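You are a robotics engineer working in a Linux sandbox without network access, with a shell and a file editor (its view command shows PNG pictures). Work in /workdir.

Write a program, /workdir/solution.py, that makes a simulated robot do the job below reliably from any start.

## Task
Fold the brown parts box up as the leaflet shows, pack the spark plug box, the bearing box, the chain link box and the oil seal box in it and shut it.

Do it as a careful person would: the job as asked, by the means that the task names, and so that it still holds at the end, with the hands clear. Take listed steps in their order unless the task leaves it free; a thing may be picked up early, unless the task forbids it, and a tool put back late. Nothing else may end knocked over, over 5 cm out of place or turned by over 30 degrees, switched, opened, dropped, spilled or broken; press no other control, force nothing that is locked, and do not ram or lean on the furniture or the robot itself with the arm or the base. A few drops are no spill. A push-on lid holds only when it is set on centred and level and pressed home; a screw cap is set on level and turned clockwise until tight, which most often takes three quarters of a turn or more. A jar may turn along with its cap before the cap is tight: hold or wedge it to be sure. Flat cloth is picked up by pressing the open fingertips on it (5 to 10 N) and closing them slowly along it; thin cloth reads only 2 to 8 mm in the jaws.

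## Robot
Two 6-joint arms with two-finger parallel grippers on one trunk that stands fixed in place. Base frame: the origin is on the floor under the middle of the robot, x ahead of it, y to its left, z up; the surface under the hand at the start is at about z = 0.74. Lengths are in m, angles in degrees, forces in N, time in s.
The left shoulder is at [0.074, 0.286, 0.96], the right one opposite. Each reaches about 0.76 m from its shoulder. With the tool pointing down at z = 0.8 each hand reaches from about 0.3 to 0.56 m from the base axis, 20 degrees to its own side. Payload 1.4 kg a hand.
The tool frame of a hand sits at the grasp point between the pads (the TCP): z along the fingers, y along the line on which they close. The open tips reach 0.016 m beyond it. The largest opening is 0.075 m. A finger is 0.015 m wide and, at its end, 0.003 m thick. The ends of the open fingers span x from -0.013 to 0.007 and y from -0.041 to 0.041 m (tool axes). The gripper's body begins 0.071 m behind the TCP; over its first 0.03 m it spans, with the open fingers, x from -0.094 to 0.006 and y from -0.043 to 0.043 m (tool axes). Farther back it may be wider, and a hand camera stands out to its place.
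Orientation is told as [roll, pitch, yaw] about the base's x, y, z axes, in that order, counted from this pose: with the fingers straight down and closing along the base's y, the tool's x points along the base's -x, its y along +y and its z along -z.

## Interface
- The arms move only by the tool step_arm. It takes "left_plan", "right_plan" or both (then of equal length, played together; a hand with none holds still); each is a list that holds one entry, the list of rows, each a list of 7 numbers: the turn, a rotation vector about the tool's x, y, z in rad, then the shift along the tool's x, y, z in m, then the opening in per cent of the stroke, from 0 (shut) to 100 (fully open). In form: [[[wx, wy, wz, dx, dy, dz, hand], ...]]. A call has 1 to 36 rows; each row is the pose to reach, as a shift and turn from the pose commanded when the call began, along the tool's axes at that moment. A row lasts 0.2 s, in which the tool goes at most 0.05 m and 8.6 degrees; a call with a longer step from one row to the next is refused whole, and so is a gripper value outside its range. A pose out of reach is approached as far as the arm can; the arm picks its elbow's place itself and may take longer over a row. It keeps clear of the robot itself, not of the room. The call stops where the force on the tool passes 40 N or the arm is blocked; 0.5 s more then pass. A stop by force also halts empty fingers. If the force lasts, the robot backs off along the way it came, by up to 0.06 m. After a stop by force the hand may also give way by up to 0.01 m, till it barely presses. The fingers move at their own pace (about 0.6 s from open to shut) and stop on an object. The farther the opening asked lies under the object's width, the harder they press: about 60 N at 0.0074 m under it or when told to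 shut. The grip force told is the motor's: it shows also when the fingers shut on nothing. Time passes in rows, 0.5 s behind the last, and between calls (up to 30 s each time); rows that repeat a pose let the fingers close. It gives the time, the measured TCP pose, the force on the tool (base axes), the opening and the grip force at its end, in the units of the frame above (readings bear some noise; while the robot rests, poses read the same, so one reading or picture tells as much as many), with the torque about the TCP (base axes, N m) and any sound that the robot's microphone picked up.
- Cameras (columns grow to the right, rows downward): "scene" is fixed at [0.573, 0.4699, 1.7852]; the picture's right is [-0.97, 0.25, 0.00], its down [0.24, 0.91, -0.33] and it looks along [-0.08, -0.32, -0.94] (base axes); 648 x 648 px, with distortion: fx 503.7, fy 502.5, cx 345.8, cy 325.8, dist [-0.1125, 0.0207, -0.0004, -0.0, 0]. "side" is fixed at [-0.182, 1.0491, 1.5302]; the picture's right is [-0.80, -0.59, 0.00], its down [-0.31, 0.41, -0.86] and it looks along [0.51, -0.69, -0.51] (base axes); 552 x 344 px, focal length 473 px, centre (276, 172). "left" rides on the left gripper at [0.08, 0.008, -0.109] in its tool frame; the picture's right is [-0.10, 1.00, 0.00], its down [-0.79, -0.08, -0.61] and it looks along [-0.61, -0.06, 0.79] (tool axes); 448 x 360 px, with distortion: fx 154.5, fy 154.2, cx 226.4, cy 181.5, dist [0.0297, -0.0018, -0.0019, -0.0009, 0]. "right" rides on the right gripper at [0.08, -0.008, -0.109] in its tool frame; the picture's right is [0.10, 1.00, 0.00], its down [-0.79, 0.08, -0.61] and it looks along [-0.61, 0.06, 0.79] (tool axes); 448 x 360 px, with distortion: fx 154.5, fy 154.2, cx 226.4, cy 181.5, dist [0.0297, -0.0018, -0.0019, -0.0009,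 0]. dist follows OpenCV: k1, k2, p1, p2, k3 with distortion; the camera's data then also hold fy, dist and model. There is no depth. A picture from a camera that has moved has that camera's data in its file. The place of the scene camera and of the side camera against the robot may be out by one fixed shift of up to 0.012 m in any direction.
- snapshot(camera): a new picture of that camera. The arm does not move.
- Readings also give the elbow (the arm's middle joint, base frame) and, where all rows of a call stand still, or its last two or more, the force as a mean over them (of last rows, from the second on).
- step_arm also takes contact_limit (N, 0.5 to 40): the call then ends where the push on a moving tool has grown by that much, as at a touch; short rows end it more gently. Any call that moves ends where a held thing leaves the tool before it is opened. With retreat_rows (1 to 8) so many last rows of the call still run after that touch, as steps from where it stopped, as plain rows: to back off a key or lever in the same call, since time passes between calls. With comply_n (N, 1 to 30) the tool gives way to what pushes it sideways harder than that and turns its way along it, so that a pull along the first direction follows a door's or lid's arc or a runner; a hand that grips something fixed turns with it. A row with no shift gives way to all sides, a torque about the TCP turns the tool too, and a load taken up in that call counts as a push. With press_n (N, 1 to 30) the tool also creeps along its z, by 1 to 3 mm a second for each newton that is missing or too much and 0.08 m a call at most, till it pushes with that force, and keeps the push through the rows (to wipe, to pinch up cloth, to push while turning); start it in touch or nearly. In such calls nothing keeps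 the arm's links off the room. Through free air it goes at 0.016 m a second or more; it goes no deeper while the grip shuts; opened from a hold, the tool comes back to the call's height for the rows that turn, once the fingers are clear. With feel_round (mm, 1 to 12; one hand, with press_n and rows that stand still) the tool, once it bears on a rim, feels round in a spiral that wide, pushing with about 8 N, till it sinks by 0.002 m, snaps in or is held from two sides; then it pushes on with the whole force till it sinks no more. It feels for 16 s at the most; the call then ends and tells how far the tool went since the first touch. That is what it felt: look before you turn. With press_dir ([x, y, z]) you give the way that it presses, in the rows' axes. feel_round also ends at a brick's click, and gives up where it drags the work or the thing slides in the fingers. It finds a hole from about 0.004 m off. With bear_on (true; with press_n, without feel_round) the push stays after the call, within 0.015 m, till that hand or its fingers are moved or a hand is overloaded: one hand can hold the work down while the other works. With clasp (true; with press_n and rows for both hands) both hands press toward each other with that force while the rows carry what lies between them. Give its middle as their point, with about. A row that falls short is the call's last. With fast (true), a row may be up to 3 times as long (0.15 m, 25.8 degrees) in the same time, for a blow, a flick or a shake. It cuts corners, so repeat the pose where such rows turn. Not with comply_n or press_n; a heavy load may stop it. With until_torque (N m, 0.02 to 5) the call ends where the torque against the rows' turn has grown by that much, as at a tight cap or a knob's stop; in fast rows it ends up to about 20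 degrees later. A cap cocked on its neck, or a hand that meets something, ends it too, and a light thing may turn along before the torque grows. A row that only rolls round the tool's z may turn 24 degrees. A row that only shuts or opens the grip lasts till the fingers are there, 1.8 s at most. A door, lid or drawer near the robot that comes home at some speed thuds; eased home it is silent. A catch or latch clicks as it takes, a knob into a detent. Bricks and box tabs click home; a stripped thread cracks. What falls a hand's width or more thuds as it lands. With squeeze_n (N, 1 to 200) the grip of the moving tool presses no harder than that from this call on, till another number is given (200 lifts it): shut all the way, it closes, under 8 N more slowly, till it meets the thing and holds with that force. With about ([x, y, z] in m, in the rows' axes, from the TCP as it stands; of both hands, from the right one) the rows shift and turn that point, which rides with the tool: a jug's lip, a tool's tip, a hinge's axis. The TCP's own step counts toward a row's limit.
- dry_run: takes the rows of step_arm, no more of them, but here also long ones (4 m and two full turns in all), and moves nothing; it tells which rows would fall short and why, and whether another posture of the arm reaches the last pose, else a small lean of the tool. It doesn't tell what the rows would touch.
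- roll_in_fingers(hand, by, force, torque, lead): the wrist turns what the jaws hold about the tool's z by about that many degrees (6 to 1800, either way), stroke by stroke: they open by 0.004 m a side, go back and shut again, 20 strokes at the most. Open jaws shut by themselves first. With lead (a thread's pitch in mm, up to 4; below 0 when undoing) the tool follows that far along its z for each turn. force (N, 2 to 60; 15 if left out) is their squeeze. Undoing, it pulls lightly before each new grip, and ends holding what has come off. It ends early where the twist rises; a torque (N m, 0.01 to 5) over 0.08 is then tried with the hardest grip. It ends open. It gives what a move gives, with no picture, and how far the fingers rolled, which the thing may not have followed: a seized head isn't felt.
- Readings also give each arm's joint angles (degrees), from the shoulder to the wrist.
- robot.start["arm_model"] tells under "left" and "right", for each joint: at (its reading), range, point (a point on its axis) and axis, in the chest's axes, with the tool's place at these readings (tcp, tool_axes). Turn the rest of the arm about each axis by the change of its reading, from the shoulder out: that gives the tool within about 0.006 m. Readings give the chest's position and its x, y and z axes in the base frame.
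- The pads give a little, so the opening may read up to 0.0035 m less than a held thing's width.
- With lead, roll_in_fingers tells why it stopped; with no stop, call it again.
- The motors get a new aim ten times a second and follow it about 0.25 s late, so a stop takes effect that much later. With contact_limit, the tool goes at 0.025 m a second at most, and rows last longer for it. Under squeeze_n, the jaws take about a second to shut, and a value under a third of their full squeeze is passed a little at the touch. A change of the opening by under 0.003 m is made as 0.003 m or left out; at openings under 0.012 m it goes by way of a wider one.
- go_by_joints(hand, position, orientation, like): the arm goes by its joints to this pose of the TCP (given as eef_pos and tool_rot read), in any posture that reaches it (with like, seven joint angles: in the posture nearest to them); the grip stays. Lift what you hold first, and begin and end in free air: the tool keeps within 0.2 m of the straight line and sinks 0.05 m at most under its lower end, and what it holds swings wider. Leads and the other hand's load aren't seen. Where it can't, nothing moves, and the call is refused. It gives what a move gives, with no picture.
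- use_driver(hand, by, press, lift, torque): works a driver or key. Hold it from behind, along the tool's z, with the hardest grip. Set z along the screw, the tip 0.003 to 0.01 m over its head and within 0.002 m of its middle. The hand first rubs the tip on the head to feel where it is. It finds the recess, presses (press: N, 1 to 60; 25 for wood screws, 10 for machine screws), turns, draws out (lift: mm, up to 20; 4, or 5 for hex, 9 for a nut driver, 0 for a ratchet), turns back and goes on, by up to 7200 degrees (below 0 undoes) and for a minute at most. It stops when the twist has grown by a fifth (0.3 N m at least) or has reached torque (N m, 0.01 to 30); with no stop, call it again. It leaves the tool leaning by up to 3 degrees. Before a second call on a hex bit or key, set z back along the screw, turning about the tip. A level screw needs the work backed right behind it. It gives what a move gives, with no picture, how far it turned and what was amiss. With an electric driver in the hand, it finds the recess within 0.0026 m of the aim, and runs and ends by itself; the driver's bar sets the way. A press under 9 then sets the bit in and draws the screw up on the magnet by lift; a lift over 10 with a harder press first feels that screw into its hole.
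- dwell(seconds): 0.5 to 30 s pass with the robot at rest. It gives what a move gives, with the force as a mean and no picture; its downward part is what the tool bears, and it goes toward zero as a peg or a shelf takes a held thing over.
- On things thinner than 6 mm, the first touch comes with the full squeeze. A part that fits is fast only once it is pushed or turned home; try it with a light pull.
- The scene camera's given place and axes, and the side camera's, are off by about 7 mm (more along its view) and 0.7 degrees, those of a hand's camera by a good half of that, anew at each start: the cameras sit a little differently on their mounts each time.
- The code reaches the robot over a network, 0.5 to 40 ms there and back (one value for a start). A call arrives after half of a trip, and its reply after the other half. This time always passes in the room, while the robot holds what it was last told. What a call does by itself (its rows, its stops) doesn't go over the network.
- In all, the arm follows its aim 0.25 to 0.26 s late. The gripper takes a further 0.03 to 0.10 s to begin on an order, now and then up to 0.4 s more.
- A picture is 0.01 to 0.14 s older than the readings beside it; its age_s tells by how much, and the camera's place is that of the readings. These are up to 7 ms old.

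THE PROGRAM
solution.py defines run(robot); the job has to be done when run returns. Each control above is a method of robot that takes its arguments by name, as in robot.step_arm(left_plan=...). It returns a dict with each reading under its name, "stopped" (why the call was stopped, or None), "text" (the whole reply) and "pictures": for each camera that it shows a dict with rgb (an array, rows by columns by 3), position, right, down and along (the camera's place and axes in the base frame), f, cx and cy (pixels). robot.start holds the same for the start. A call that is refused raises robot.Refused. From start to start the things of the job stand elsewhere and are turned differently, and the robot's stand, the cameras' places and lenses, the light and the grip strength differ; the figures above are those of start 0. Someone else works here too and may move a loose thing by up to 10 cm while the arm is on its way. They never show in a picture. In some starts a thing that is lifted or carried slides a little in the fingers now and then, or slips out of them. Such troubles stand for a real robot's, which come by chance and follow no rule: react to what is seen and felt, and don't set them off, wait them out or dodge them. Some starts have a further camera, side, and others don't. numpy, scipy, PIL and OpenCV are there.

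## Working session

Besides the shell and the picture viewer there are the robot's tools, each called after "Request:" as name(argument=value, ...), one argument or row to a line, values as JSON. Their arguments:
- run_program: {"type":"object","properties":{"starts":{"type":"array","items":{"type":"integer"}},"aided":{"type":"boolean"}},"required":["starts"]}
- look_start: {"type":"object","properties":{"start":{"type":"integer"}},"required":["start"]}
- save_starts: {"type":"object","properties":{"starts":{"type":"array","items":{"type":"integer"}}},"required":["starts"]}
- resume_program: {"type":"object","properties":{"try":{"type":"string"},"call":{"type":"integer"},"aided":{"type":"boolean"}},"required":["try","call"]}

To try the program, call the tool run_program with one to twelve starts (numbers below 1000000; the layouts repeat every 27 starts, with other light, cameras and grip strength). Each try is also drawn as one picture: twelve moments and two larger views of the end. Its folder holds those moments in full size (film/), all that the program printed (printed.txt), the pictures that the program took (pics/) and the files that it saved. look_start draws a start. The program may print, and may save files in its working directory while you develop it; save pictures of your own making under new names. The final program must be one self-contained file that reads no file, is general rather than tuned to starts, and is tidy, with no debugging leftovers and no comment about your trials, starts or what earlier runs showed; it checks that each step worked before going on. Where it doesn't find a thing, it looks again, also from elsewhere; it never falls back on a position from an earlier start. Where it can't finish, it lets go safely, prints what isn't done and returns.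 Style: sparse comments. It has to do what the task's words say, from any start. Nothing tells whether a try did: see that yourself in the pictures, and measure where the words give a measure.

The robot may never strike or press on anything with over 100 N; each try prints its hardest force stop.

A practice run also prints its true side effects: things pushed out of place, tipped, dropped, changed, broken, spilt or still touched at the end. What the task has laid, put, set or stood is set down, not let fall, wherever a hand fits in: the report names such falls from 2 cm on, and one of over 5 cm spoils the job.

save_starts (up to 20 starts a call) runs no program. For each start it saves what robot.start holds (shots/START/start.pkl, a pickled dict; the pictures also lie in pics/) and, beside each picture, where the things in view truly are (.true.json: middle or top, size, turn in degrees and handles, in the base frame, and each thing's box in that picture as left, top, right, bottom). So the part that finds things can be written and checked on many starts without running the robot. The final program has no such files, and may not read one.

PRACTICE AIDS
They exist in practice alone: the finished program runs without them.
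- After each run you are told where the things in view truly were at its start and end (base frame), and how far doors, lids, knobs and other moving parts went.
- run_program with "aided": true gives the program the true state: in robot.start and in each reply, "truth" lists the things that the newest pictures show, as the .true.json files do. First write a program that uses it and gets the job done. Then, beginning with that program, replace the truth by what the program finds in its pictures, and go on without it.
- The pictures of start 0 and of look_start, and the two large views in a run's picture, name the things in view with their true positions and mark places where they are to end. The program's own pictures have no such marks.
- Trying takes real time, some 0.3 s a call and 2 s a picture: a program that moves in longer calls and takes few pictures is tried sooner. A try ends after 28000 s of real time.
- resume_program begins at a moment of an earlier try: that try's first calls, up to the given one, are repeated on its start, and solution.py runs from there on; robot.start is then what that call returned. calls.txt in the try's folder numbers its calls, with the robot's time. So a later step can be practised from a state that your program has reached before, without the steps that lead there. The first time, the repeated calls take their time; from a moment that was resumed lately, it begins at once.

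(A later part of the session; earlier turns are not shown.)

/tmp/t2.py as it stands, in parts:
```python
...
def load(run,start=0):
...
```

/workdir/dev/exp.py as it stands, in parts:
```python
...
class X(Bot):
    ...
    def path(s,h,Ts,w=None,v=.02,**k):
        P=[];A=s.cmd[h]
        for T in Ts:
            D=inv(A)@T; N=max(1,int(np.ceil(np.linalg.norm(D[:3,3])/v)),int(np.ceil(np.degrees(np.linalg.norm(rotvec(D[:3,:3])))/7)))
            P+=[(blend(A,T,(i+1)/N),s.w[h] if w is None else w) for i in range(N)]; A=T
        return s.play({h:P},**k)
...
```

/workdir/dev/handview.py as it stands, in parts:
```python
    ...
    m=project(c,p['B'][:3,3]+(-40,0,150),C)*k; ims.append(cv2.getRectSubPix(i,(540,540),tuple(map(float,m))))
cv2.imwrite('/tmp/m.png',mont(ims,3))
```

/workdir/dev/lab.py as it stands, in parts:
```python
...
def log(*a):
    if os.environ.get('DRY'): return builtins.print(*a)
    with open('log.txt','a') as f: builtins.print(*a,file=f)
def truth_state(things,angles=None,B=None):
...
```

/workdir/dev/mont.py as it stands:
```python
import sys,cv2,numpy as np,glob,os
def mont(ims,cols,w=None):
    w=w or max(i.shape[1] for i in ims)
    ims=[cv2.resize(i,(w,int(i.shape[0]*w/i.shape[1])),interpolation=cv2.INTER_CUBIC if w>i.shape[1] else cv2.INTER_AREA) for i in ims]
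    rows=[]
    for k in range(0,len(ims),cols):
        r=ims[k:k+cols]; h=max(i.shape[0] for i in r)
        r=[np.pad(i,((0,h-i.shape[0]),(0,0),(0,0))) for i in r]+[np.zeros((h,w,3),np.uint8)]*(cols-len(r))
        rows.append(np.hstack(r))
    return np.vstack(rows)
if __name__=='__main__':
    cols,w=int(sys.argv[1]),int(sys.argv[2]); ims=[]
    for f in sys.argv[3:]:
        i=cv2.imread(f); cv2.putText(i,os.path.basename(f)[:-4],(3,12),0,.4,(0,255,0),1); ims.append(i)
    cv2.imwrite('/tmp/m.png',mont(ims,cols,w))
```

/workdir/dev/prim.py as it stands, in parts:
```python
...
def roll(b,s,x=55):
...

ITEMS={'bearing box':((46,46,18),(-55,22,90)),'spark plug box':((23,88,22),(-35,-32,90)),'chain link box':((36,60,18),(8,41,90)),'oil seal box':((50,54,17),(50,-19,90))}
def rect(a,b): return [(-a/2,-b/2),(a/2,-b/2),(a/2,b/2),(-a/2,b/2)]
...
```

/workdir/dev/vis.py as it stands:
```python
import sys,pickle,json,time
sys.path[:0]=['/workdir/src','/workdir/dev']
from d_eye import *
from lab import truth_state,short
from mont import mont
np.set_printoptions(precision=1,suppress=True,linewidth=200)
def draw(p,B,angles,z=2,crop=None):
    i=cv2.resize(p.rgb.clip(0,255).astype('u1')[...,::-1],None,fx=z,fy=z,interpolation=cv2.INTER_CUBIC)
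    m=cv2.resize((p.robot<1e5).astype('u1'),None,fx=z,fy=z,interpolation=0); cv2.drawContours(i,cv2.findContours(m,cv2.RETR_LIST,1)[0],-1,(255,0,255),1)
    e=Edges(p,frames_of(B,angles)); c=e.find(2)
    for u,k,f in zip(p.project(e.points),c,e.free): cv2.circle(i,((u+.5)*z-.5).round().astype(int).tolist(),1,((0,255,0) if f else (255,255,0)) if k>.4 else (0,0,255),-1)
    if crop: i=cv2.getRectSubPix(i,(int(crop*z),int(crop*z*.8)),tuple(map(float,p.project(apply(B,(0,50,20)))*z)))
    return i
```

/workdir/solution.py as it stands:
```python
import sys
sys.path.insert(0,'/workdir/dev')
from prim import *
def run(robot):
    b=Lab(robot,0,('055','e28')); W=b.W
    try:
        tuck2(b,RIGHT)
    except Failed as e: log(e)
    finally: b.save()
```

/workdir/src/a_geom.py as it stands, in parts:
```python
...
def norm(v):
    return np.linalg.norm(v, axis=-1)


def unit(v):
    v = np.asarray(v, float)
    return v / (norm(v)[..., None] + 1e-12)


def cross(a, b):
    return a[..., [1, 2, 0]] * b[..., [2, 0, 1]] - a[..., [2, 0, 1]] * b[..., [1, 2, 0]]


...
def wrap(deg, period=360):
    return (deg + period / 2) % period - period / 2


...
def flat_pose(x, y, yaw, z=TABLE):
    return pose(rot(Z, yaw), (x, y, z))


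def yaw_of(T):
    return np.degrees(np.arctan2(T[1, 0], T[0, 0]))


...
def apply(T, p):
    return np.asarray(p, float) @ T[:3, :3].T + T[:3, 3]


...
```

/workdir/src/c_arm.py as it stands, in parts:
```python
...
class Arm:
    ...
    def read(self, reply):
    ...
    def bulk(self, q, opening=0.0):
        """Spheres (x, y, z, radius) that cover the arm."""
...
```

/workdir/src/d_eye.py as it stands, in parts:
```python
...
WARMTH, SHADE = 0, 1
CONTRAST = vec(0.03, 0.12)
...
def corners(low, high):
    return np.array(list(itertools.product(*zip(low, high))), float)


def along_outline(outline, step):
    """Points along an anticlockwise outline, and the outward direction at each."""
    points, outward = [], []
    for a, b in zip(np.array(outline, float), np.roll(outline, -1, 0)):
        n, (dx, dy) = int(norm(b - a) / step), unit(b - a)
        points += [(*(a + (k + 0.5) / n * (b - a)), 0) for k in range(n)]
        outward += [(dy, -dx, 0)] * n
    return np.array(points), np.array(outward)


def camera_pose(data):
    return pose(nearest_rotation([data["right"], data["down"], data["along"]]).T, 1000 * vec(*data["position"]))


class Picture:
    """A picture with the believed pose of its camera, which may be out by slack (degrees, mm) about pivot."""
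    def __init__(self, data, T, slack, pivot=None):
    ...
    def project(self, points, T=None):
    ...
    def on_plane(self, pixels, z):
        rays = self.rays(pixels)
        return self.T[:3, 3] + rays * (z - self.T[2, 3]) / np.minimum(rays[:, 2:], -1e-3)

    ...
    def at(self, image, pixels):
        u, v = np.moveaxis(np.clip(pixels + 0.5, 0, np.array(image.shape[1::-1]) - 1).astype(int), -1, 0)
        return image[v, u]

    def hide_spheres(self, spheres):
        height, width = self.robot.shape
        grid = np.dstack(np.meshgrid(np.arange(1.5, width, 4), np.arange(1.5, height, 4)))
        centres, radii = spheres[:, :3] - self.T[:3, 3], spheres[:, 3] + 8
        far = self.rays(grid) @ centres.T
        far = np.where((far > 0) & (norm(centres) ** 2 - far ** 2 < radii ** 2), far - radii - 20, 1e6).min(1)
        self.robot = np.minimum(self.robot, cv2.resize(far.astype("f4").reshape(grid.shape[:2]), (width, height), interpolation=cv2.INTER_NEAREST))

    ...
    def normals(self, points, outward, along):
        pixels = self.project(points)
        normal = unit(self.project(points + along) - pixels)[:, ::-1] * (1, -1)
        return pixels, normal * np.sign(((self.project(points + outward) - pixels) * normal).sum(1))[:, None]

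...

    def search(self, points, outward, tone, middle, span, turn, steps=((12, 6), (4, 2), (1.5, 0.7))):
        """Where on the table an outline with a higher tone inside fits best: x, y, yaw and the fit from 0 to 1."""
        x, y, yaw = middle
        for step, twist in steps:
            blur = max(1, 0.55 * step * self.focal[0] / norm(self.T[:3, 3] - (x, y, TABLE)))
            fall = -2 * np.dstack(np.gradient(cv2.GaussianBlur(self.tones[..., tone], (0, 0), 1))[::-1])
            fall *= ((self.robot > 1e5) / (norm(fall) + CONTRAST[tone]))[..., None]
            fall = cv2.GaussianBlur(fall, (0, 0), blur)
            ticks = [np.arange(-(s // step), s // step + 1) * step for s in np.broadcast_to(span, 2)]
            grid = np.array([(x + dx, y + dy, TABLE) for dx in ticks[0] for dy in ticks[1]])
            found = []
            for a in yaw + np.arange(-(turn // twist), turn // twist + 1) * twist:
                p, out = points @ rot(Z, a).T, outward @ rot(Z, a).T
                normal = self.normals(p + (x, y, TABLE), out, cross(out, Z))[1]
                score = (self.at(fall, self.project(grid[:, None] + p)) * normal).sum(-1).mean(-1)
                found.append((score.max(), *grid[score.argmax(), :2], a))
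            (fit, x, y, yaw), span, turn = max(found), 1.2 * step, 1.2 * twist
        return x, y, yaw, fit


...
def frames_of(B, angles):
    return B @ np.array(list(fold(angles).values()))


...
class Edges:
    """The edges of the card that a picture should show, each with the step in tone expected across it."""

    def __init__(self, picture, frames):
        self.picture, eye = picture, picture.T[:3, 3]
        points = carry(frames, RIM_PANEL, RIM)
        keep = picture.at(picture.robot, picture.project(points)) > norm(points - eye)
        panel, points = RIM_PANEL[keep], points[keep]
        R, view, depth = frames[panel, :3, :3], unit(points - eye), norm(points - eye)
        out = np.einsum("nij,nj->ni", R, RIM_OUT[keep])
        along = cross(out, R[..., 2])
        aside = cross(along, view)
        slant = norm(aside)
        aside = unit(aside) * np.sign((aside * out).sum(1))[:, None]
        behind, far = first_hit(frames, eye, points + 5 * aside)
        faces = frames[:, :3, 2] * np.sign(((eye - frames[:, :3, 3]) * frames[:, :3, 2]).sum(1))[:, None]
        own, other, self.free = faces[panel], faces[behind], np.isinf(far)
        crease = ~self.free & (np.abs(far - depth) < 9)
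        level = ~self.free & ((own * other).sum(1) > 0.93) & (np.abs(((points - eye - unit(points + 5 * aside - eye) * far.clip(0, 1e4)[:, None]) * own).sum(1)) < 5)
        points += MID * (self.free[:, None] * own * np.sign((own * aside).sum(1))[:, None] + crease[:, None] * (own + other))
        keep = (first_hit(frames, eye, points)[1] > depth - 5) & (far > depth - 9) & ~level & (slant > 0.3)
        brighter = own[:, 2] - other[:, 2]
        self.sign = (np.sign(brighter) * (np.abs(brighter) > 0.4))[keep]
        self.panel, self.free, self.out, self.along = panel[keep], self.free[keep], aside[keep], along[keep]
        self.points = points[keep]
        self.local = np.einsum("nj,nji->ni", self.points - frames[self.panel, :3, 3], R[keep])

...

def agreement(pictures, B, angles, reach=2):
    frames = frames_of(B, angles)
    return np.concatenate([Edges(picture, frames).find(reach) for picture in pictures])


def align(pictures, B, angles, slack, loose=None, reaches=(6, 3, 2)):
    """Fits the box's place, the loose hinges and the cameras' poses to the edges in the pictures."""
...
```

```bash
cd /workdir/runs; for r in 045_start19 046_start19 043_start0 044_start0 047_start0 051_start0 053_start0 054_start0 055_start0; do echo == $r; sed -n '4,$p' $r/solution.py | grep -v 'except\|finally\|try:' | cut -c1-330; done; for r in 043_start0 054_start0 060_start0; do echo == $r; cat $r/log.txt | sed -E 's/ t=[0-9.]*//; s/ (Rfe|Lfe|Rs|Ls|Rbe|Lbe)=[-0-9.?]+//g; s/ +/ /g; s/\. / /g; s/\.\]/]/g' | cut -c1-170; done
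```

```text
== 045_start19
def run(robot):
    b=Lab(robot,which(robot))
        for s in (LEFT,RIGHT): b.hop(s,b.W((s*150,0,130),hand(10,10,s)))
        drag(b,flat_pose(470,52,-82))
        side(b,RIGHT,1,165); unhold(b); side(b,LEFT,1,178); b.ck('sides')
        unhold(b,40); hold(b,RIGHT,35,45,18,N=15)
        ear(b,LEFT,-1); upright(b,LEFT); unhold(b)
        b.move({RIGHT:[b.W((150,-60,100),hand(10,10,RIGHT))],LEFT:[b.W((-70,10,100),hand(20,10,LEFT))]})
        hold(b,LEFT,-35,45,18,N=15); ear(b,RIGHT,-1); upright(b,RIGHT); b.ck('ears')
        unhold(b,100); b.go(LEFT,b.W((-170,0,130),hand(15,10,LEFT)))
        tilt(b,RIGHT,-1,60); b.ck('tilted')
== 046_start19
def run(robot):
    b=Lab(robot,19,('045','tilted'))
        b.go(RIGHT,b.W((130,-110,110),hand(14,5,RIGHT,45)),b.W((55,-195,90),hand(14,5,RIGHT,90)))
        hold(b,LEFT,-36,20,22,N=30,turn=0); b.ck('lifted')
        roll(b,RIGHT); b.ck('rolled')
== 043_start0
def run(robot):
    b=Lab(robot,0,('038','pinched')); W=b.W; s=RIGHT; x=55; cam=('right',)
    R=hand(16,2,s,90)
        for a in (0,5,10,14,5,-5,-10,-15,0):
            b.go(s,*[W((x,-68.5,10),rot(X,a)@R,TIP,0)]*(3 if a else 6),squeeze_n=35); b.rep(f'rock{a}',s,TIP,cam)
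        b.go(s,W((x,-68,10),R,TIP,30),squeeze_n=200); b.rep('open',s,TIP,cam)
        b.go(s,W((x,-68,100),R,TIP,30)); b.rep('up',s,TIP,cam+('scene',)); b.ck('seated')
== 044_start0
def run(robot):
    b=Lab(robot,0,('043','seated')); W=b.W
        unhold(b); b.go(LEFT,W((-130,0,130),hand(15,10,LEFT)))
        b.go(RIGHT,W((110,-20,130),hand(5,5,RIGHT,30)))
        shift(b,RIGHT,flat_pose(370,30,-90))
        b.ck('near')
        hold(b,RIGHT,35,-30,18,N=15); ear(b,LEFT,1); unhold(b)
        b.go(RIGHT,W((130,40,110),hand(20,5,RIGHT)))
        hold(b,LEFT,-35,-30,18,N=15); ear(b,RIGHT,1); unhold(b)
        b.go(LEFT,W((-130,0,130),hand(15,10,LEFT)))
        b.ck('backears')
        tilt(b,RIGHT,1,50,back=40,y=0)
        b.rep('end',RIGHT,TIP,('scene','side'))
        b.ck('tilted')
== 047_start0
def run(robot):
    b=Lab(robot,0,('044','tilted')); W=b.W
        hold(b,LEFT,-35,-35,22,15,N=18,turn=45)
        rais(b,RIGHT); b.ck('raised')
        chain(b,RIGHT,(45,45,0),(45,95,0),(45,48,0)); b.ck('lidup')
        unhold(b,100)
        wings(b); b.ck('wings')
== 051_start0
def run(robot):
    b=Lab(robot,0,('047','raised')); W=b.W
        b.angles['lid']=0
        unhold(b,100); b.go(LEFT,W((-170,0,150),hand(20,10,LEFT,45)))
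        b.go(RIGHT,W((170,100,130),hand(25,10,RIGHT)),W((120,0,130),hand(10,10,RIGHT)))
        shift(b,RIGHT,flat_pose(345,20,-90)); b.ck('near')
        flat(b,RIGHT,'flap',120); b.ck('flap')
        flat(b,RIGHT,('wing',RIGHT),176); b.ck('wingR')
        flat(b,LEFT,('wing',LEFT),176); b.ck('wingL')
== 053_start0
def run(robot):
    b=Lab(robot,0,('051','near')); W=b.W
        items(b); b.hop(LEFT,W((-230,0,150),hand(20,10,LEFT,45)))
        for n in ITEMS: pack(b,n)
        b.go(RIGHT,Way(b.arms[1].tip(),b.arms[1].now[:3,:3],opening=40),squeeze_n=200)
        b.ck('packed')
        flap(b,RIGHT,120); b.ck('flap')
        b.expect(back=3,flap=60)
        clap(b); b.ck('wings')
== 054_start0
def run(robot):
    b=Lab(robot,0,('053','flap')); W=b.W
        hoist(b,RIGHT)
        crease(b,RIGHT,('wing',RIGHT),176); b.ck('wingR')
        hoist(b,RIGHT)
        crease(b,LEFT,('wing',LEFT),176); b.ck('wingL')
        hoist(b,RIGHT,75); b.ck('up')
== 055_start0
def run(robot):
    b=Lab(robot,0,('054','up')); W=b.W
        b.hop(LEFT,W((-200,0,150),hand(20,10,LEFT,45)))
        b.hop(RIGHT,W((96.5,0,115),hand(0,8,RIGHT)))
        shift(b,RIGHT,flat_pose(390,40,-90)); b.ck('far')
        close(b,RIGHT)
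== 043_start0
95 rock0 goal[ 55 -68.5 10 ] tip[ 53.2 -65.7 11.4] F[ 0 -1 5] w12.8 box[476 51 740] -90.0 t0 inner=103.3 top=70.9 front=89.4
97 rock5 goal[ 54.2 -66.8 10 ] tip[ 51.2 -67.3 12.1] F[-4 7 1] w11.2 box[475 49 740] -90.5 t0 inner=109.5 top=68.5 front=89.8
99 rock10 goal[ 54.8 -65.6 10 ] tip[ 51.7 -65.6 13 ] F[-1 5 2] w14.4 box[473 48 740] -91.7 t0 inner=109.4 top=64.3 front=89.5
101 rock14 goal[ 54.7 -65.8 10.1] tip[ 51.2 -65.7 13.3] F[3 4 6] w16.4 box[471 46 741] -92.7 t1 inner=110.6 top=60.0 front=89.4
103 rock5 goal[ 55 -67.2 9.9] tip[ 52.1 -67.4 11.5] F[ 4 -1 4] w12.4 box[470 46 740] -93.2 t0 inner=105.5 top=70.1 front=89.5
105 rock-5 goal[ 55 -68.5 10 ] tip[ 54.1 -67.9 10.9] F[-5 1 5] w8.8 box[470 46 740] -93.2 t0 inner=108.2 top=72.0 front=90.5
107 rock-10 goal[ 52.7 -71 8.5] tip[ 54.4 -68.6 9.8] F[-2 -3 5] w10.4 box[472 45 741] -92.2 t1 inner=103.5 top=76.8 front=90.5
 SOUND 108 step_arm heard: click, click
 # 108 ['heard: click, click'] [array([ 0., 1., 23]), array([-4., 3., 8])]
109 rock-15 goal[ 52.6 -72 5.9] tip[ 55.4 -70.1 8.8] F[-3 -5 8] w13.6 box[474 43 743] -91.2 t2 inner=99.8 top=80.7 front=90.5 back=2
111 rock0 goal[ 54.4 -68.2 15.4] tip[ 52.4 -67.9 12 ] F[-4 5 -8] w8.8 box[474 43 740] -91.1 t0 inner=100.1 top=80.3 front=89.7
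113 open goal[ 55 -68 10] tip[ 55.3 -69.2 9.1] F[-3 6 -2] w30.4 box[474 43 740] -91.1 t0 inner=99.2 top=79.9 front=89.5
116 up goal[ 55 -68 100] tip[ 54.2 -65.9 99.1] F[-0 1 -3] w30.4 box[474 43 740] -91.1 t0 inner=99.2 top=79.9 front=89.5
CHECKPOINT seated call 116
== 054_start0
252 hoisted goal[ 56.1 167.3 185 ] tip[ 55.6 164.2 182.7] F[-1 8 -1] w0.0 box[335 23 740] -93.7 t0 inner=99.1? top=80.0 front=89.5? back=12 flap=64
255 off goal[103 273.7 84 ] tip[102.5 274.1 81.4] F[-2 13 -2] w0.0 box[335 23 740] -93.7 t0 inner=99.1? top=80.0 front=89.5? back=12 flap=64
263 flat goal[ -0.7 175.2 3 ] tip[ 0.8 170.5 -0 ] F[-3 -0 19] w0.0 box[335 23 740] -93.9 t0 inner=99.1? top=80.0? front=89.5? Rw=22 flap=64
 60 {1: (4.4, array([109.3, 207.3, 27.1]))}
 100 {1: (5.2, array([ 92.7, 205.8, 30.8]))}
 145 {1: (4.7, array([ 70.5, 205.3, 20.8]))}
 176 {1: (3.6, array([ 64.5, 204.9, 5.6]))}
269 over goal[ 61.4 205 7.4] tip[ 65 204.5 3.6] F[ 7 -6 17] w0.0 box[335 23 740] -93.9 t0 inner=99.1? top=80.0? front=89.5? Rw=172 flap=64
273 off goal[139 204.3 62.7] tip[139.9 201.4 60.1] F[-1 5 -3] w0.0 box[335 23 740] -93.9 t0 inner=99.1? top=80.0? front=89.5? back=3 Rw=94 flap=64
CHECKPOINT wingR call 273
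277 hoisted goal[ 53.6 169.5 185 ] tip[ 56.1 168 182.3] F[-2 7 -0] w0.0 box[326 32 740] -98.1 t0 inner=99.1? top=80.0 front=89.5? back=12 Rw=94 flap=64
280 off goal[103 273.7 84 ] tip[104.7 274.6 82.7] F[-2 10 -3] w0.0 box[326 32 740] -98.1 t0 inner=99.1? top=80.0? front=89.5? back=12 Rw=94 flap=64
288 flat goal[ 1.5 174.8 3 ] tip[ 0.9 169.8 -0.5] F[ 5 -3 21] w0.0 box[326 32 740] -97.8 t0 inner=99.1 top=80.0? front=89.5? Rw=94 Lw=19 flap=64
 60 {-1: (4.7, array([-110.3, 206.5, 27 ]))}
 100 {-1: (4.2, array([-89.9, 206.7, 32.2]))}
 145 {-1: (4.1, array([-69.1, 206 , 22.1]))}
 176 {-1: (3.4, array([-62 , 205.8, 6.3]))}
294 over goal[-61.4 205 7.4] tip[-63 205.2 3.4] F[-2 -4 16] w0.0 box[326 32 740] -97.8 t0 inner=99.1 top=80.0? front=89.5? Rw=94 Lw=172 flap=64
298 off goal[-139.9 204.6 62.7] tip[-141.1 204.5 63.4] F[-0 -0 -2] w0.0 box[326 32 740] -97.8 t0 inner=99.1? top=80.0 front=89.5? back=3 Rw=94 Lw=93 flap=64
CHECKPOINT wingL call 298
302 hoisted goal[ 57.6 106.4 200 ] tip[ 57.3 107 198.5] F[-1 7 2] w0.0 box[325 32 740] -98.1 t0 inner=99.1? top=80.0 front=89.5? back=68 Rw=94 lid=8 Lw=93 flap=68
305 off goal[102.9 255.8 114 ] tip[103.8 256.3 112.7] F[-2 10 -3] w0.0 box[324 32 740] -98.1 t0 inner=99.1? top=80.0? front=89.5? back=14 Rw=94 Lw=93 flap=64
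CHECKPOINT up call 305
== 060_start0
340 slid goal[24.6 37.6 78.9] tip[23.5 38.1 77.6] F[-1 3 3] w0.0 box[389 41 740] -90.6 t0 inner=99.1 top=80.0 front=89.5? back=90 Rw=94 lid=58 Lw=93 flap=64
344 free goal[24.6 37.8 78.9] tip[24.2 37.5 77.5] F[ 0 -3 3] w0.0 box[389 41 740] -90.6 t0 inner=99.1 top=80.0 front=89.5? back=90 Rw=94 lid=58 Lw=93 flap=64
350 flap in goal[ 0.2 -48.9 97.2] tip[ -3 -51.3 95.1] F[-3 -9 1] w0.0 box[389 41 740] -90.7 t0 inner=99.1 top=80.0 front=89.5 back=87 Rw=94 lid=66 Lw=93 flap=101
CHECKPOINT flapin call 350
354 e20 goal[ -0 -56.3 65.2] tip[ -5.1 -59.2 62.2] F[-1 -3 3] w0.0 box[389 41 740] -90.7 t0 inner=99.1 top=80.0 front=89.5 back=88 Rw=94 lid=81 Lw=93 flap=100
358 press18 goal[23.8 30.9 65.4] tip[27.2 25.3 50.5] F[-0 1 7] w0.0 box[389 40 740] -91.0 t0 inner=99.1 top=80.0 front=89.5 back=89 Rw=93 lid=94 Lw=93 flap=87
362 press22 goal[25 31 65.4] tip[29.2 27.2 50.5] F[-3 5 6] w0.0 box[389 40 740] -91.0 t0 inner=99.1 top=80.0 front=89.5 back=89 Rw=93 lid=93 Lw=93 flap=87
366 A off goal[25 31 65.4] tip[30.2 28.8 53.1] F[-3 2 -2] w0.0 box[389 40 740] -91.0 t0 inner=99.1 top=80.0 front=89.5 back=89 Rw=93 lid=94 Lw=93 flap=86
370 e0 goal[25 29.6 58.4] tip[28.7 28.5 52.3] F[ 2 -4 3] w0.0 box[389 40 740] -91.0 t0 inner=99.1 top=80.0 front=89.5 back=88 Rw=93 lid=95 Lw=93 flap=84
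374 off goal[ 24.6 28.6 124.9] tip[ 25.7 29.7 122.8] F[ 1 0 -3] w0.0 box[390 39 740] -91.0 t0 inner=99.1 top=80.0 front=89.5 back=88 Rw=93 lid=95 Lw=93 flap=85
379 later goal[ 24.6 28.6 124.9] tip[ 26.6 28.1 122.5] F[ 0 0 -4] w0.0 box[390 39 740] -91.0 t0 inner=99.1 top=80.0 front=89.5 back=88 Rw=93 lid=95 Lw=93 flap=85
```

```bash
cd /workdir; python - <<'E'
s=open('src/d_eye.py').read()
s=s.replace('''    """Points along an anticlockwise outline, and the outward direction at each."""
    points, outward = [], []
    for a, b in zip(np.array(outline, float), np.roll(outline, -1, 0)):
        n, (dx, dy) = int(norm(b - a) / step), unit(b - a)
        points += [(*(a + (k + 0.5) / n * (b - a)), 0) for k in range(n)]
''','''    """Points along an anticlockwise outline, and the outward direction at each."""
    points, outward = [], []
    for a, b in zip(np.array(outline, float), np.roll(outline, -1, 0)):
        n, (dx, dy) = int(norm(b - a) / step), unit(b - a)
        points += [(*(a + (k + 0.5) / n * (b - a)), 0) for k in range(n)]
''')
s=s.replace('def search(self, points, outward, tone, middle, span, turn, steps=((12, 6), (4, 2), (1.5, 0.7))):','def search(self, points, outward, along, tone, middle, span, turn):')
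s=s.replace('for step, twist in steps:','for step, twist in ((12, 6), (4, 2), (1.5, 0.7)):')
s=s.replace('''                p, out = points @ rot(Z, a).T, outward @ rot(Z, a).T
                normal = self.normals(p + (x, y, TABLE), out, cross(out, Z))[1]
''','''                p, *directions = np.array([points, outward, along]) @ rot(Z, a).T
                normal = self.normals(p + (x, y, TABLE), *directions)[1]
''')
s=s.replace('''fits best: x, y, yaw and the fit from 0 to 1."""''','''fits best, and how well, from 0 to 1."""''').replace('        return x, y, yaw, fit\n','        return flat_pose(x, y, yaw), fit\n')
open('src/d_eye.py','w').write(s)
E
cat > src/e_table.py <<'E'
from d_eye import *  # build: drop

BOARD, BOARD_THICK = (180, 240), 9
LEAFLET, LEAFLET_LEAN = (297, 420), 30
ITEMS = {"bearing box": (46, 46, 18), "spark plug box": (23, 88, 22),
         "chain link box": (36, 60, 18), "oil seal box": (50, 54, 17)}
COLOURS = {"bearing box": (-0.36, 0.44), "spark plug box": (0.2, -1.1), "chain link box": (0.88, -0.08),
           "oil seal box": (-0.44, -0.34), "rag": (0.72, -0.42), "card": (0.17, -0.32), "dim card": (0.33, -0.56),
           "grey": (0, -0.03)}


def rectangle(a, b):
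    return [(-a / 2, -b / 2), (a / 2, -b / 2), (a / 2, b / 2), (-a / 2, b / 2)]


def find_card(picture, B, angles, span, turn):
    """Searches round B for the card's outline against the table."""
    edges = Edges(picture, frames_of(B, angles), masked=False)
    pick = np.flatnonzero(edges.free)
    pick = pick[::max(1, len(pick) // 70)]
    local = apply(inv(B), edges.points[pick]), edges.out[pick] @ B[:3, :3], edges.along[pick] @ B[:3, :3]
    return picture.search(*local, WARMTH, (B[0, 3], B[1, 3], yaw_of(B)), span, turn)


def find_board(picture):
    points, outward = along_outline(rectangle(*BOARD), 15)
    return picture.search(points + 7 * Z, outward, cross(outward, Z), WARMTH, (450, -230, 0), (200, 240), 90)


def find_leaflet(picture):
    points, outward = along_outline(rectangle(*LEAFLET), 20)
    R = rot(Y, LEAFLET_LEAN - 90)
    return picture.search((points + (LEAFLET[0] / 2, 0, 0)) @ R.T, outward @ R.T, cross(outward, Z) @ R.T,
                          SHADE, (650, 560, 0), (190, 230), 42)


def find_table_edge(picture):
    """The farthest line across the whole view at which the table may end toward the robot."""
    xs = np.arange(160, 350, 3.0)
    grid = np.dstack([*np.meshgrid(xs, np.arange(-350, 650, 10.0)), np.full((100, len(xs)), TABLE)])
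    pixels = picture.project(grid)
    tones = picture.at(picture.tones, pixels) / CONTRAST
    steps = cv2.dilate(norm(tones[:, 3:] - tones[:, :-3]), np.ones((1, 3)))
    strength = np.ma.median(np.ma.masked_where(picture.at(picture.robot, pixels)[:, 3:] < 1e5, steps), 0).filled(0)
    return xs[3:][strength >= min(1.2, 0.7 * strength.max())].max() - 8


def patches(picture, name):
    """The pixels of each patch of a thing's colour, the largest first."""
    logs = np.log(picture.rgb + 12)
    hue = logs[..., [0, 2]] - logs[..., 1:2]
    nearest = np.argmin([norm(hue - vec(*colour).astype("f4")) for colour in COLOURS.values()], 0)
    mask = ((nearest == list(COLOURS).index(name)) & (picture.rgb.max(-1) > 35) & (picture.robot > 0)).astype("u1")
    mask = cv2.morphologyEx(cv2.morphologyEx(mask, cv2.MORPH_CLOSE, np.ones((3, 3))), cv2.MORPH_OPEN, np.ones((3, 3)))
    contours = cv2.findContours(mask, cv2.RETR_EXTERNAL, cv2.CHAIN_APPROX_NONE)[0]
    return [c[:, 0] for c in sorted(contours, key=cv2.contourArea, reverse=True)[:6]]


def find_rag(picture):
    """A sphere round the rag, if there is one."""
    for patch in patches(picture, "rag")[:1]:
        (x, y), radius = cv2.minEnclosingCircle(picture.on_plane(patch, TABLE + 20)[:, :2].astype("f4"))
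        if 60 < radius < 220:
            return vec(x, y, TABLE, 0.9 * radius)
    return vec(0, 0, 0, 0)


def find_item(picture, name, floor, near=None):
    """The pose and the extents (short, long, high) of a small box that lies on whatever has the height floor(x, y)."""
    directions = np.c_[cos(np.arange(0, 360, 10)), sin(np.arange(0, 360, 10))].T
    hidden = cv2.dilate((picture.robot < 1e5).astype("u1"), np.ones((5, 5))) > 0
    a, b, c = ITEMS[name]
    found = []
    for patch in patches(picture, name):
        x, y, z = picture.on_plane(patch.mean(0), TABLE + 20)[0]
        scale = picture.focal[0] / norm(picture.T[:3, 3] - (x, y, z))
        area = cv2.contourArea(cv2.convexHull(patch)) / scale ** 2
        if not (0.25 * a * c < area < 6 * a * b and 150 < x < 850 and abs(y) < 650) or (near is not None and norm(near[:2] - (x, y)) > 130):
            continue
        spans = patch @ directions
        seen = ~picture.at(hidden, patch[spans.argmax(0)])
        if seen.sum() < 20:
            continue
        for size, unlikely in (((a, b, c), 0), ((c, b, a), 0.7), ((c, a, b), 1.2)):
            shape = corners((-size[0] / 2, -size[1] / 2, 0), (size[0] / 2, size[1] / 2, size[2]))

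            def misses(u):
                reach = (picture.project(apply(flat_pose(*u[:3], floor(x, y)), shape)) @ directions).max(0)
                return np.r_[(reach - spans.max(0) - u[3])[seen], 2 * (u[3] - 0.5)]

            for yaw in (0, 45, 90, 135):
                fit = least_squares(misses, (x, y, yaw, 0), loss="soft_l1", max_nfev=12)
                found.append((np.abs(fit.fun).mean() / scale + unlikely, flat_pose(*fit.x[:3], floor(x, y)), vec(*size)))
    miss, *item = min(found, key=lambda f: f[0], default=[np.inf])
    return item if miss < 4 else None
E
python - <<'E'
s=open('/workdir/src/d_eye.py').read()
s=s.replace("def __init__(self, picture, frames):","def __init__(self, picture, frames, masked=True):")
s=s.replace("keep = picture.at(picture.robot, picture.project(points)) > norm(points - eye)","keep = picture.at(picture.robot, picture.project(points)) > (norm(points - eye) if masked else -1e3)")
open('/workdir/src/d_eye.py','w').write(s)
E
cat > /tmp/t5.py <<'E'
import sys; sys.path.insert(0,'/workdir/dev')
from vis import *
from e_table import *
ims=[]; L={}
for s in range(40):
    d=pickle.load(open(f'/workdir/shots/{s}/start.pkl','rb')); c=d['pictures']['scene']; T=json.load(open(f'/workdir/shots/{s}/pics/000_scene.true.json'))['things']
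    A,B,_=truth_state(T); t=time.time(); p=Picture(c,camera_pose(c),(.7,10))
    for k in(-1,1): a=Arm(d,k); p.hide_spheres(a.bulk(a.q,75))
    B1,f0=find_card(p,flat_pose(450,150,0),{},(170,250),180); p.T=B@inv(B1)@p.T; align([p],B,{},(.001,.001),reaches=(8,4,2)); g=agreement([p],B,{}).mean()
    bd,f1=find_board(p); lf,f2=find_leaflet(p); e=find_table_edge(p); rag=find_rag(p); I={}; o=''
    for n in ITEMS:
        r=find_item(p,n,lambda x,y:749); tr=[k for k in T if k['name']==n]; I[n]=r
        o+=' -' if r is None else ' ?' if not tr else f" {norm(r[0][:2,3]-1000*vec(*tr[0]['centre'][:2])):.0f}/{wrap(yaw_of(r[0])-tr[0]['yaw'],90 if 'bear' in n else 180):.0f}{'' if r[1][2]==ITEMS[n][2] else '!'}"
    print(s,f'{f0:.2f} {g:.2f} board {f1:.2f} leaf {f2:.2f}',lf[:2,3].round(),round(yaw_of(lf)),'edge',e,'rag',rag[[0,1,3]].round(),o,round(time.time()-t,1))
    L[s]=dict(B=B,board=bd,leaflet=lf,edge=e,rag=rag,items=I,truth=T)
    i=c['rgb'][...,::-1].copy(); pl=lambda P,col: cv2.polylines(i,[p.project(P).astype('i4')],True,col,2)
    pl(apply(bd,np.c_[rectangle(*BOARD),[9]*4]),(0,255,0)); pl(apply(lf,(np.c_[rectangle(*LEAFLET),[0]*4]+(148.5,0,0))@rot(Y,-60).T),(0,0,255)); cv2.polylines(i,[p.project([(e,y,740) for y in range(-400,700,50)]).astype('i4')],False,(255,0,0),2)
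    cv2.putText(i,str(s),(10,40),0,1.3,(0,255,0),2); ims.append(i)
pickle.dump(L,open('/workdir/dev/layouts.pkl','wb'))
cv2.imwrite('/tmp/m.png',mont(ims[:28],7,260))
E
python /tmp/t5.py
```

```text
0 0.51 0.62 board 0.65 leaf 0.40 [616. 436.] 0 edge 254.0 rag [ 868. -215.  117.]  3/1 2/2 3/1 2/0 1.5
1 0.48 0.63 board 0.64 leaf 0.38 [536. 425.] 4 edge 206.0 rag [ 814. -220.  115.]  3/-5 1/-1 2/-2 2/-2 1.5
2 0.57 0.66 board 0.58 leaf 0.51 [692. 536.] -5 edge 254.0 rag [ 874. -121.  120.]  4/-2 0/-1 2/-3 3/-1 1.4
3 0.44 0.59 board 0.39 leaf 0.27 [546. 524.] 0 edge 206.0 rag [0. 0. 0.]  3/2 1/1 3/9 - 1.4
4 0.55 0.64 board 0.51 leaf 0.40 [654. 557.] -17 edge 254.0 rag [ 874. -118.  122.]  2/-1 1/1 1/1 3/1 1.5
5 0.54 0.67 board 0.53 leaf 0.37 [590. 688.] -12 edge 203.0 rag [818. -20. 118.]  6/-2 1/1 1/2 3/-1 1.6
6 0.44 0.66 board 0.43 leaf 0.43 [530. 540.] 15 edge 203.0 rag [ 839. -118.  133.]  7/-0 5/-1 4/0 - 1.5
7 0.47 0.65 board 0.24 leaf 0.56 [772. 604.] -20 edge 254.0 rag [882. -18. 127.]  7/9! - - 5/-1 1.4
8 0.47 0.61 board 0.48 leaf 0.42 [692. 504.] -7 edge 251.0 rag [ 863. -175.  115.]  5/-3 2/1 5/1 - 1.5
9 0.51 0.66 board 0.64 leaf 0.37 [736. 486.] -16 edge 302.0 rag [ 919. -218.  120.]  2/4 1/1 2/5 2/2 1.5
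10 0.57 0.63 board 0.50 leaf 0.47 [636. 601.] -19 edge 254.0 rag [ 876. -115.  123.]  3/2 2/-2 3/-3 3/1 1.5
11 0.54 0.64 board 0.60 leaf 0.50 [676. 506.] 3 edge 254.0 rag [ 841. -168.  112.]  5/-1 2/-1 3/-0 3/-1 1.5
12 0.36 0.66 board 0.39 leaf 0.56 [688. 448.] 18 edge 203.0 rag [ 830. -126.  126.]  3/2 - - 5/0 1.4
13 0.42 0.58 board 0.63 leaf 0.58 [752. 426.] 3 edge 302.0 rag [ 933. -174.  126.]  3/3 4/-0 5/2 4/3 1.5
14 0.46 0.66 board 0.60 leaf 0.51 [668. 450.] 15 edge 254.0 rag [ 883. -172.  128.]  3/3 3/-2 2/0 2/1 1.4
15 0.39 0.58 board 0.62 leaf 0.43 [716. 476.] 10 edge 206.0 rag [ 807. -120.  111.]  13/11! 1/-1 3/1 2/1 1.5
16 0.33 0.55 board 0.48 leaf 0.42 [627. 572.] 11 edge 299.0 rag [ 937. -125.  132.]  - - 7/-1 9/-3 1.3
17 0.45 0.57 board 0.63 leaf 0.29 [603. 598.] 0 edge 260.0 rag [0. 0. 0.]  4/1 3/-2 3/0 4/1 1.4
18 0.57 0.65 board 0.65 leaf 0.42 [736. 448.] -7 edge 305.0 rag [ 912. -219.  114.]  2/-3 2/-1 1/-3 1/87 1.4
19 0.47 0.63 board 0.64 leaf 0.51 [666. 402.] 14 edge 206.0 rag [ 820. -223.  118.]  3/-0 2/0 3/1 4/-0 1.3
20 0.55 0.64 board 0.62 leaf 0.39 [628. 544.] 9 edge 254.0 rag [ 863. -120.  113.]  14/2! - 3/0 3/-1 1.5
21 0.57 0.65 board 0.66 leaf 0.32 [653. 610.] -11 edge 302.0 rag [852. -69. 112.]  1/-0 2/2 0/2 1/-0 1.4
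22 0.51 0.65 board 0.59 leaf 0.42 [637. 603.] -5 edge 203.0 rag [825. -71. 122.]  3/-6 2/1 2/1 2/0 1.4
23 0.57 0.66 board 0.65 leaf 0.40 [572. 514.] -10 edge 254.0 rag [ 870. -167.  116.]  2/3 1/2 1/2 1/-0 1.5
24 0.49 0.63 board 0.28 leaf 0.42 [637. 672.] -3 edge 203.0 rag [837. -19. 129.]  - - 2/0 - 1.4
25 0.51 0.66 board 0.41 leaf 0.41 [540. 548.] 15 edge 206.0 rag [ 806. -119.  111.]  1/2 - 1/-1 3/3 1.7
26 0.47 0.65 board 0.65 leaf 0.47 [680. 566.] 20 edge 254.0 rag [864. -72. 115.]  4/-1 3/2 4/-0 3/-0 1.5
27 0.54 0.65 board 0.64 leaf 0.40 [617. 432.] 3 edge 254.0 rag [ 849. -218.  110.]  2/3 0/2 1/2 1/3 1.6
28 0.50 0.65 board 0.63 leaf 0.42 [538. 431.] 4 edge 206.0 rag [ 787. -215.  110.]  4/-2 2/-1 2/-2 1/88 1.6
29 0.58 0.66 board 0.64 leaf 0.54 [694. 534.] -5 edge 254.0 rag [ 864. -121.  116.]  4/1 1/-1 1/-2 3/-1 1.6
30 0.52 0.66 board 0.29 leaf 0.52 [616. 526.] -11 edge 206.0 rag [ 818. -119.  118.]  - 1/-1 15/76 - 1.4
31 0.50 0.63 board 0.61 leaf 0.47 [653. 558.] -17 edge 254.0 rag [ 869. -123.  117.]  3/-1 1/1 3/4 4/2 1.5
32 0.37 0.66 board 0.46 leaf 0.43 [594. 692.] -13 edge 203.0 rag [835. -19. 129.]  3/5 - 2/5 3/4 1.5
33 0.45 0.65 board 0.34 leaf 0.49 [528. 542.] 15 edge 203.0 rag [ 840. -121.  130.]  4/-3 1/-3 2/-4 - 1.5
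34 0.52 0.66 board 0.59 leaf 0.37 [768. 604.] -20 edge 254.0 rag [846. -14. 111.]  3/-2 3/-0 3/-4 2/-1 1.5
35 0.51 0.58 board 0.64 leaf 0.49 [690. 510.] -7 edge 254.0 rag [ 865. -174.  115.]  2/2 - 3/1 2/2 1.5
36 0.59 0.67 board 0.66 leaf 0.45 [726. 478.] -15 edge 302.0 rag [0. 0. 0.]  2/2 - 1/2 1/2 1.4
37 0.54 0.64 board 0.64 leaf 0.57 [632. 603.] -19 edge 257.0 rag [ 863. -118.  111.]  3/2 2/-1 6/2 5/-1 1.5
38 0.54 0.63 board 0.52 leaf 0.38 [680. 503.] 3 edge 254.0 rag [ 869. -173.  118.]  3/-1 - 2/-1 4/89 1.4
39 0.40 0.62 board 0.42 leaf 0.55 [690. 446.] 18 edge 206.0 rag [ 826. -127.  126.]  4/0 5/-0 - - 1.3
```

View /tmp/m.png

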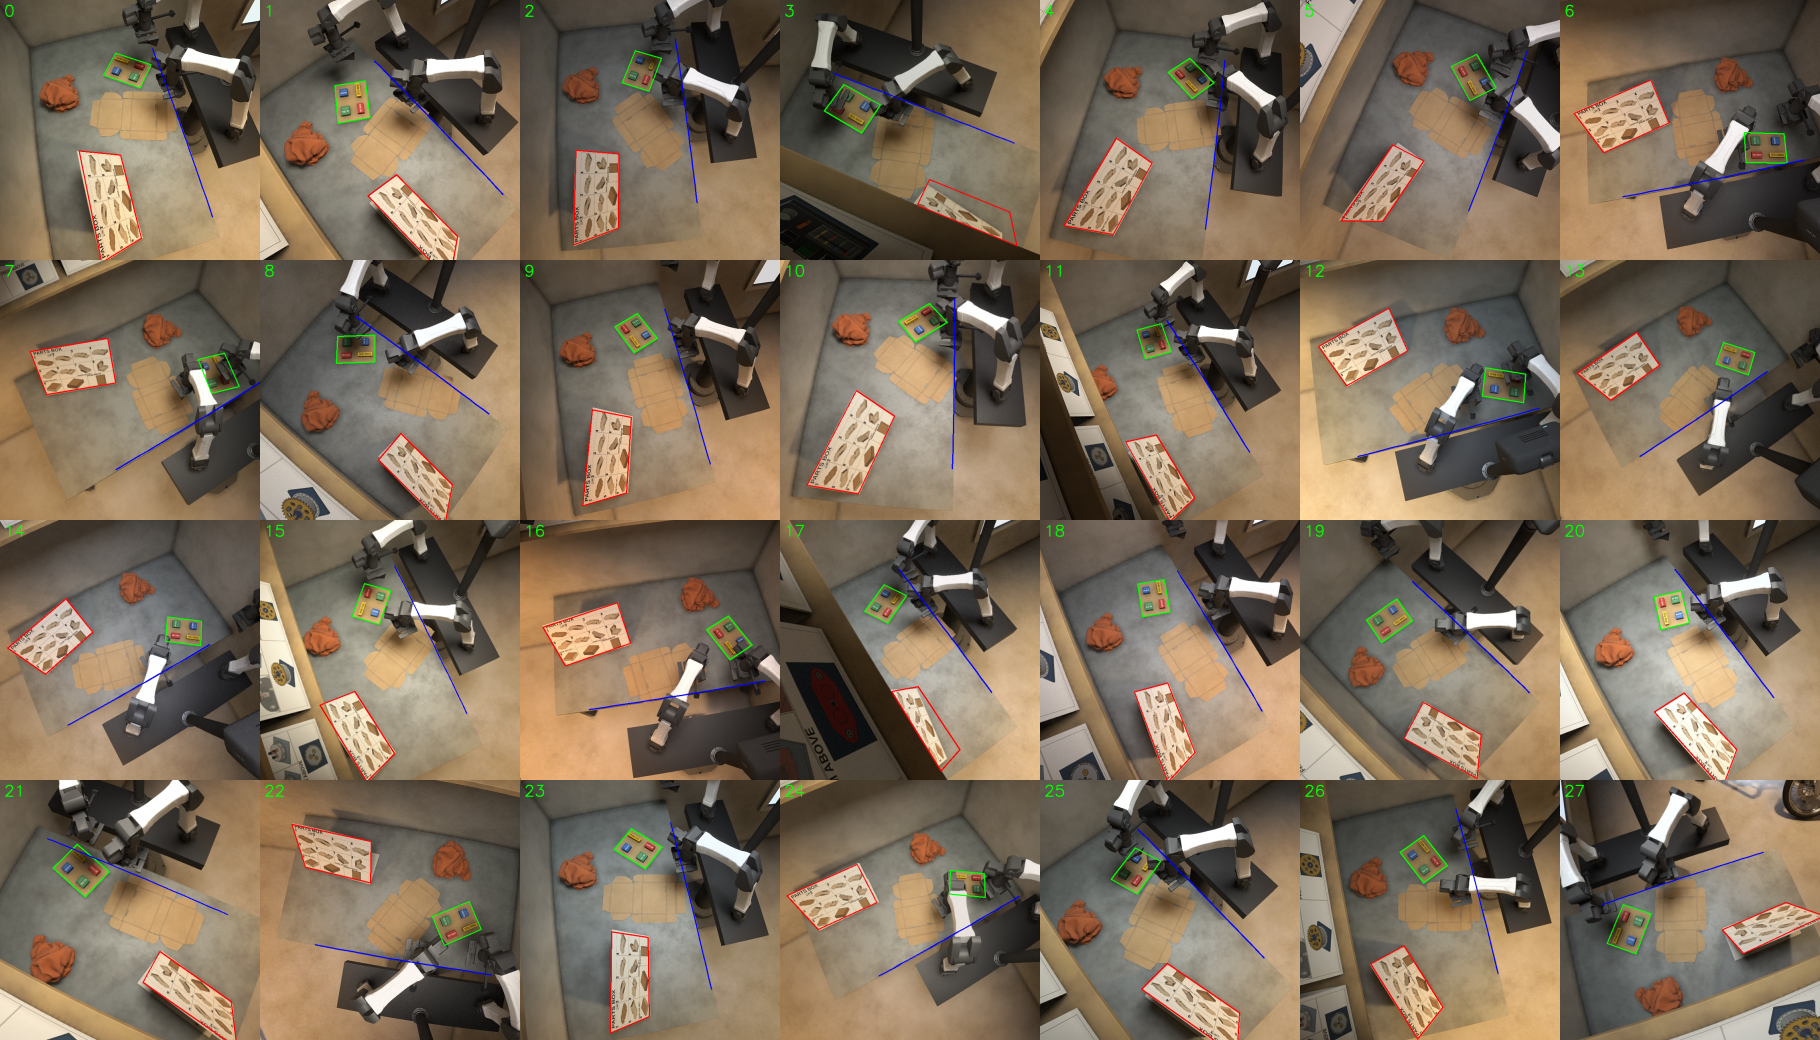

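```bash
cd /workdir; python - <<'E'
s=open('src/e_table.py').read()
s=s.replace('"spark plug box": (0.2, -1.1)','"spark plug box": (0.16, -0.9)').replace('''"dim card": (0.33, -0.56),
           "grey": (0, -0.03)}''','''"dim card": (0.33, -0.52),
           "dark card": (0.48, -0.8), "grey": (0, -0.03)}''')
s=s.replace('''    R = rot(Y, LEAFLET_LEAN - 90)
''','''    low, R = points[:, 0] < 40, rot(Y, LEAFLET_LEAN - 90)
    points, outward = points[low], outward[low]
''')
open('src/e_table.py','w').write(s)
E
python /tmp/t5.py | awk '{ $2="";$3="";$4="";$5=""; print}' | sed 's/rag \[[^]]*\]//' | cut -c1-100
```

```text
0     leaf 0.58 [614. 434.] 1 edge 254.0  3/1 3/2 3/1 3/0 1.5
1     leaf 0.42 [532. 431.] 4 edge 206.0  3/-5 2/-1 2/-2 2/-2 1.4
2     leaf 0.55 [690. 536.] -5 edge 254.0  4/-2 2/-2 2/-3 3/-1 1.4
3     leaf 0.48 [612. 523.] -11 edge 206.0  3/2 1/2 3/9 - 1.3
4     leaf 0.57 [648. 558.] -17 edge 254.0  2/-1 1/0 1/1 3/1 1.4
5     leaf 0.51 [588. 692.] -13 edge 203.0  6/-2 2/1 1/2 3/-1 1.3
6     leaf 0.62 [528. 540.] 15 edge 203.0  7/-0 5/-0 4/0 - 1.3
7     leaf 0.65 [768. 604.] -20 edge 254.0  7/9! - - 5/-1 1.4
8     leaf 0.57 [688. 506.] -8 edge 251.0  5/-3 3/1 5/1 - 1.5
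9     leaf 0.53 [728. 482.] -16 edge 302.0  2/4 2/1 2/5 2/2 1.4
10     leaf 0.56 [632. 601.] -19 edge 254.0  3/2 2/-1 3/-3 3/1 1.5
11     leaf 0.56 [674. 504.] 4 edge 254.0  5/-1 3/0 3/-0 3/-1 1.5
12     leaf 0.64 [686. 446.] 19 edge 203.0  3/2 - - 5/0 1.4
13     leaf 0.64 [748. 422.] 3 edge 302.0  3/3 5/1 5/2 4/3 1.5
14     leaf 0.61 [664. 447.] 15 edge 254.0  3/3 3/-1 2/0 2/1 1.5
15     leaf 0.57 [712. 472.] 11 edge 206.0  13/11! 2/-0 3/1 2/1 1.5
16     leaf 0.58 [624. 574.] 10 edge 299.0  - - 7/-1 9/-3 1.2
17     leaf 0.50 [652. 600.] -9 edge 260.0  4/1 3/-1 3/0 4/1 1.4
18     leaf 0.57 [732. 450.] -7 edge 305.0  2/-3 2/-1 1/-3 1/87 1.4
19     leaf 0.60 [660. 400.] 14 edge 206.0  3/-0 3/1 3/1 4/-0 1.3
20     leaf 0.51 [625. 542.] 9 edge 254.0  14/2! 1/-1 3/0 3/-1 1.5
21     leaf 0.47 [650. 614.] -13 edge 302.0  1/-0 1/2 0/2 1/-0 1.5
22     leaf 0.56 [634. 604.] -5 edge 203.0  3/-6 2/1 2/1 2/0 1.5
23     leaf 0.48 [564. 508.] -10 edge 254.0  2/3 2/2 1/2 1/-0 1.5
24     leaf 0.51 [632. 664.] -1 edge 203.0  - - 2/0 - 1.3
25     leaf 0.54 [536. 550.] 14 edge 206.0  1/2 - 1/-1 3/3 1.6
26     leaf 0.60 [676. 564.] 21 edge 254.0  4/-1 3/1 4/-0 3/-0 1.5
27     leaf 0.54 [612. 434.] 2 edge 254.0  2/3 1/3 1/2 1/3 1.5
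28     leaf 0.57 [536. 430.] 4 edge 206.0  4/-2 4/-1 2/-2 1/88 1.5
29     leaf 0.61 [692. 534.] -5 edge 254.0  4/1 2/-1 1/-2 3/-1 1.4
30     leaf 0.60 [612. 524.] -11 edge 206.0  - 2/-1 15/76 - 1.3
31     leaf 0.57 [648. 559.] -17 edge 254.0  3/-1 2/1 3/4 4/2 1.4
32     leaf 0.53 [590. 692.] -13 edge 203.0  3/5 - 2/5 3/4 1.3
33     leaf 0.59 [524. 540.] 15 edge 203.0  4/-3 2/-2 2/-4 - 1.3
34     leaf 0.53 [768. 604.] -20 edge 254.0  3/-2 2/1 3/-4 2/-1 1.4
35     leaf 0.52 [686. 506.] -7 edge 254.0  2/2 3/1 3/1 2/2 1.3
36     leaf 0.58 [725. 482.] -16 edge 302.0  2/2 0/1 1/2 1/2 1.5
37     leaf 0.59 [632. 602.] -19 edge 257.0  3/2 3/0 6/2 5/-1 1.5
38     leaf 0.50 [675. 504.] 4 edge 254.0  3/-1 - 2/-1 4/89 1.5
39     leaf 0.63 [686. 446.] 18 edge 206.0  4/0 5/-1 - - 1.3
```

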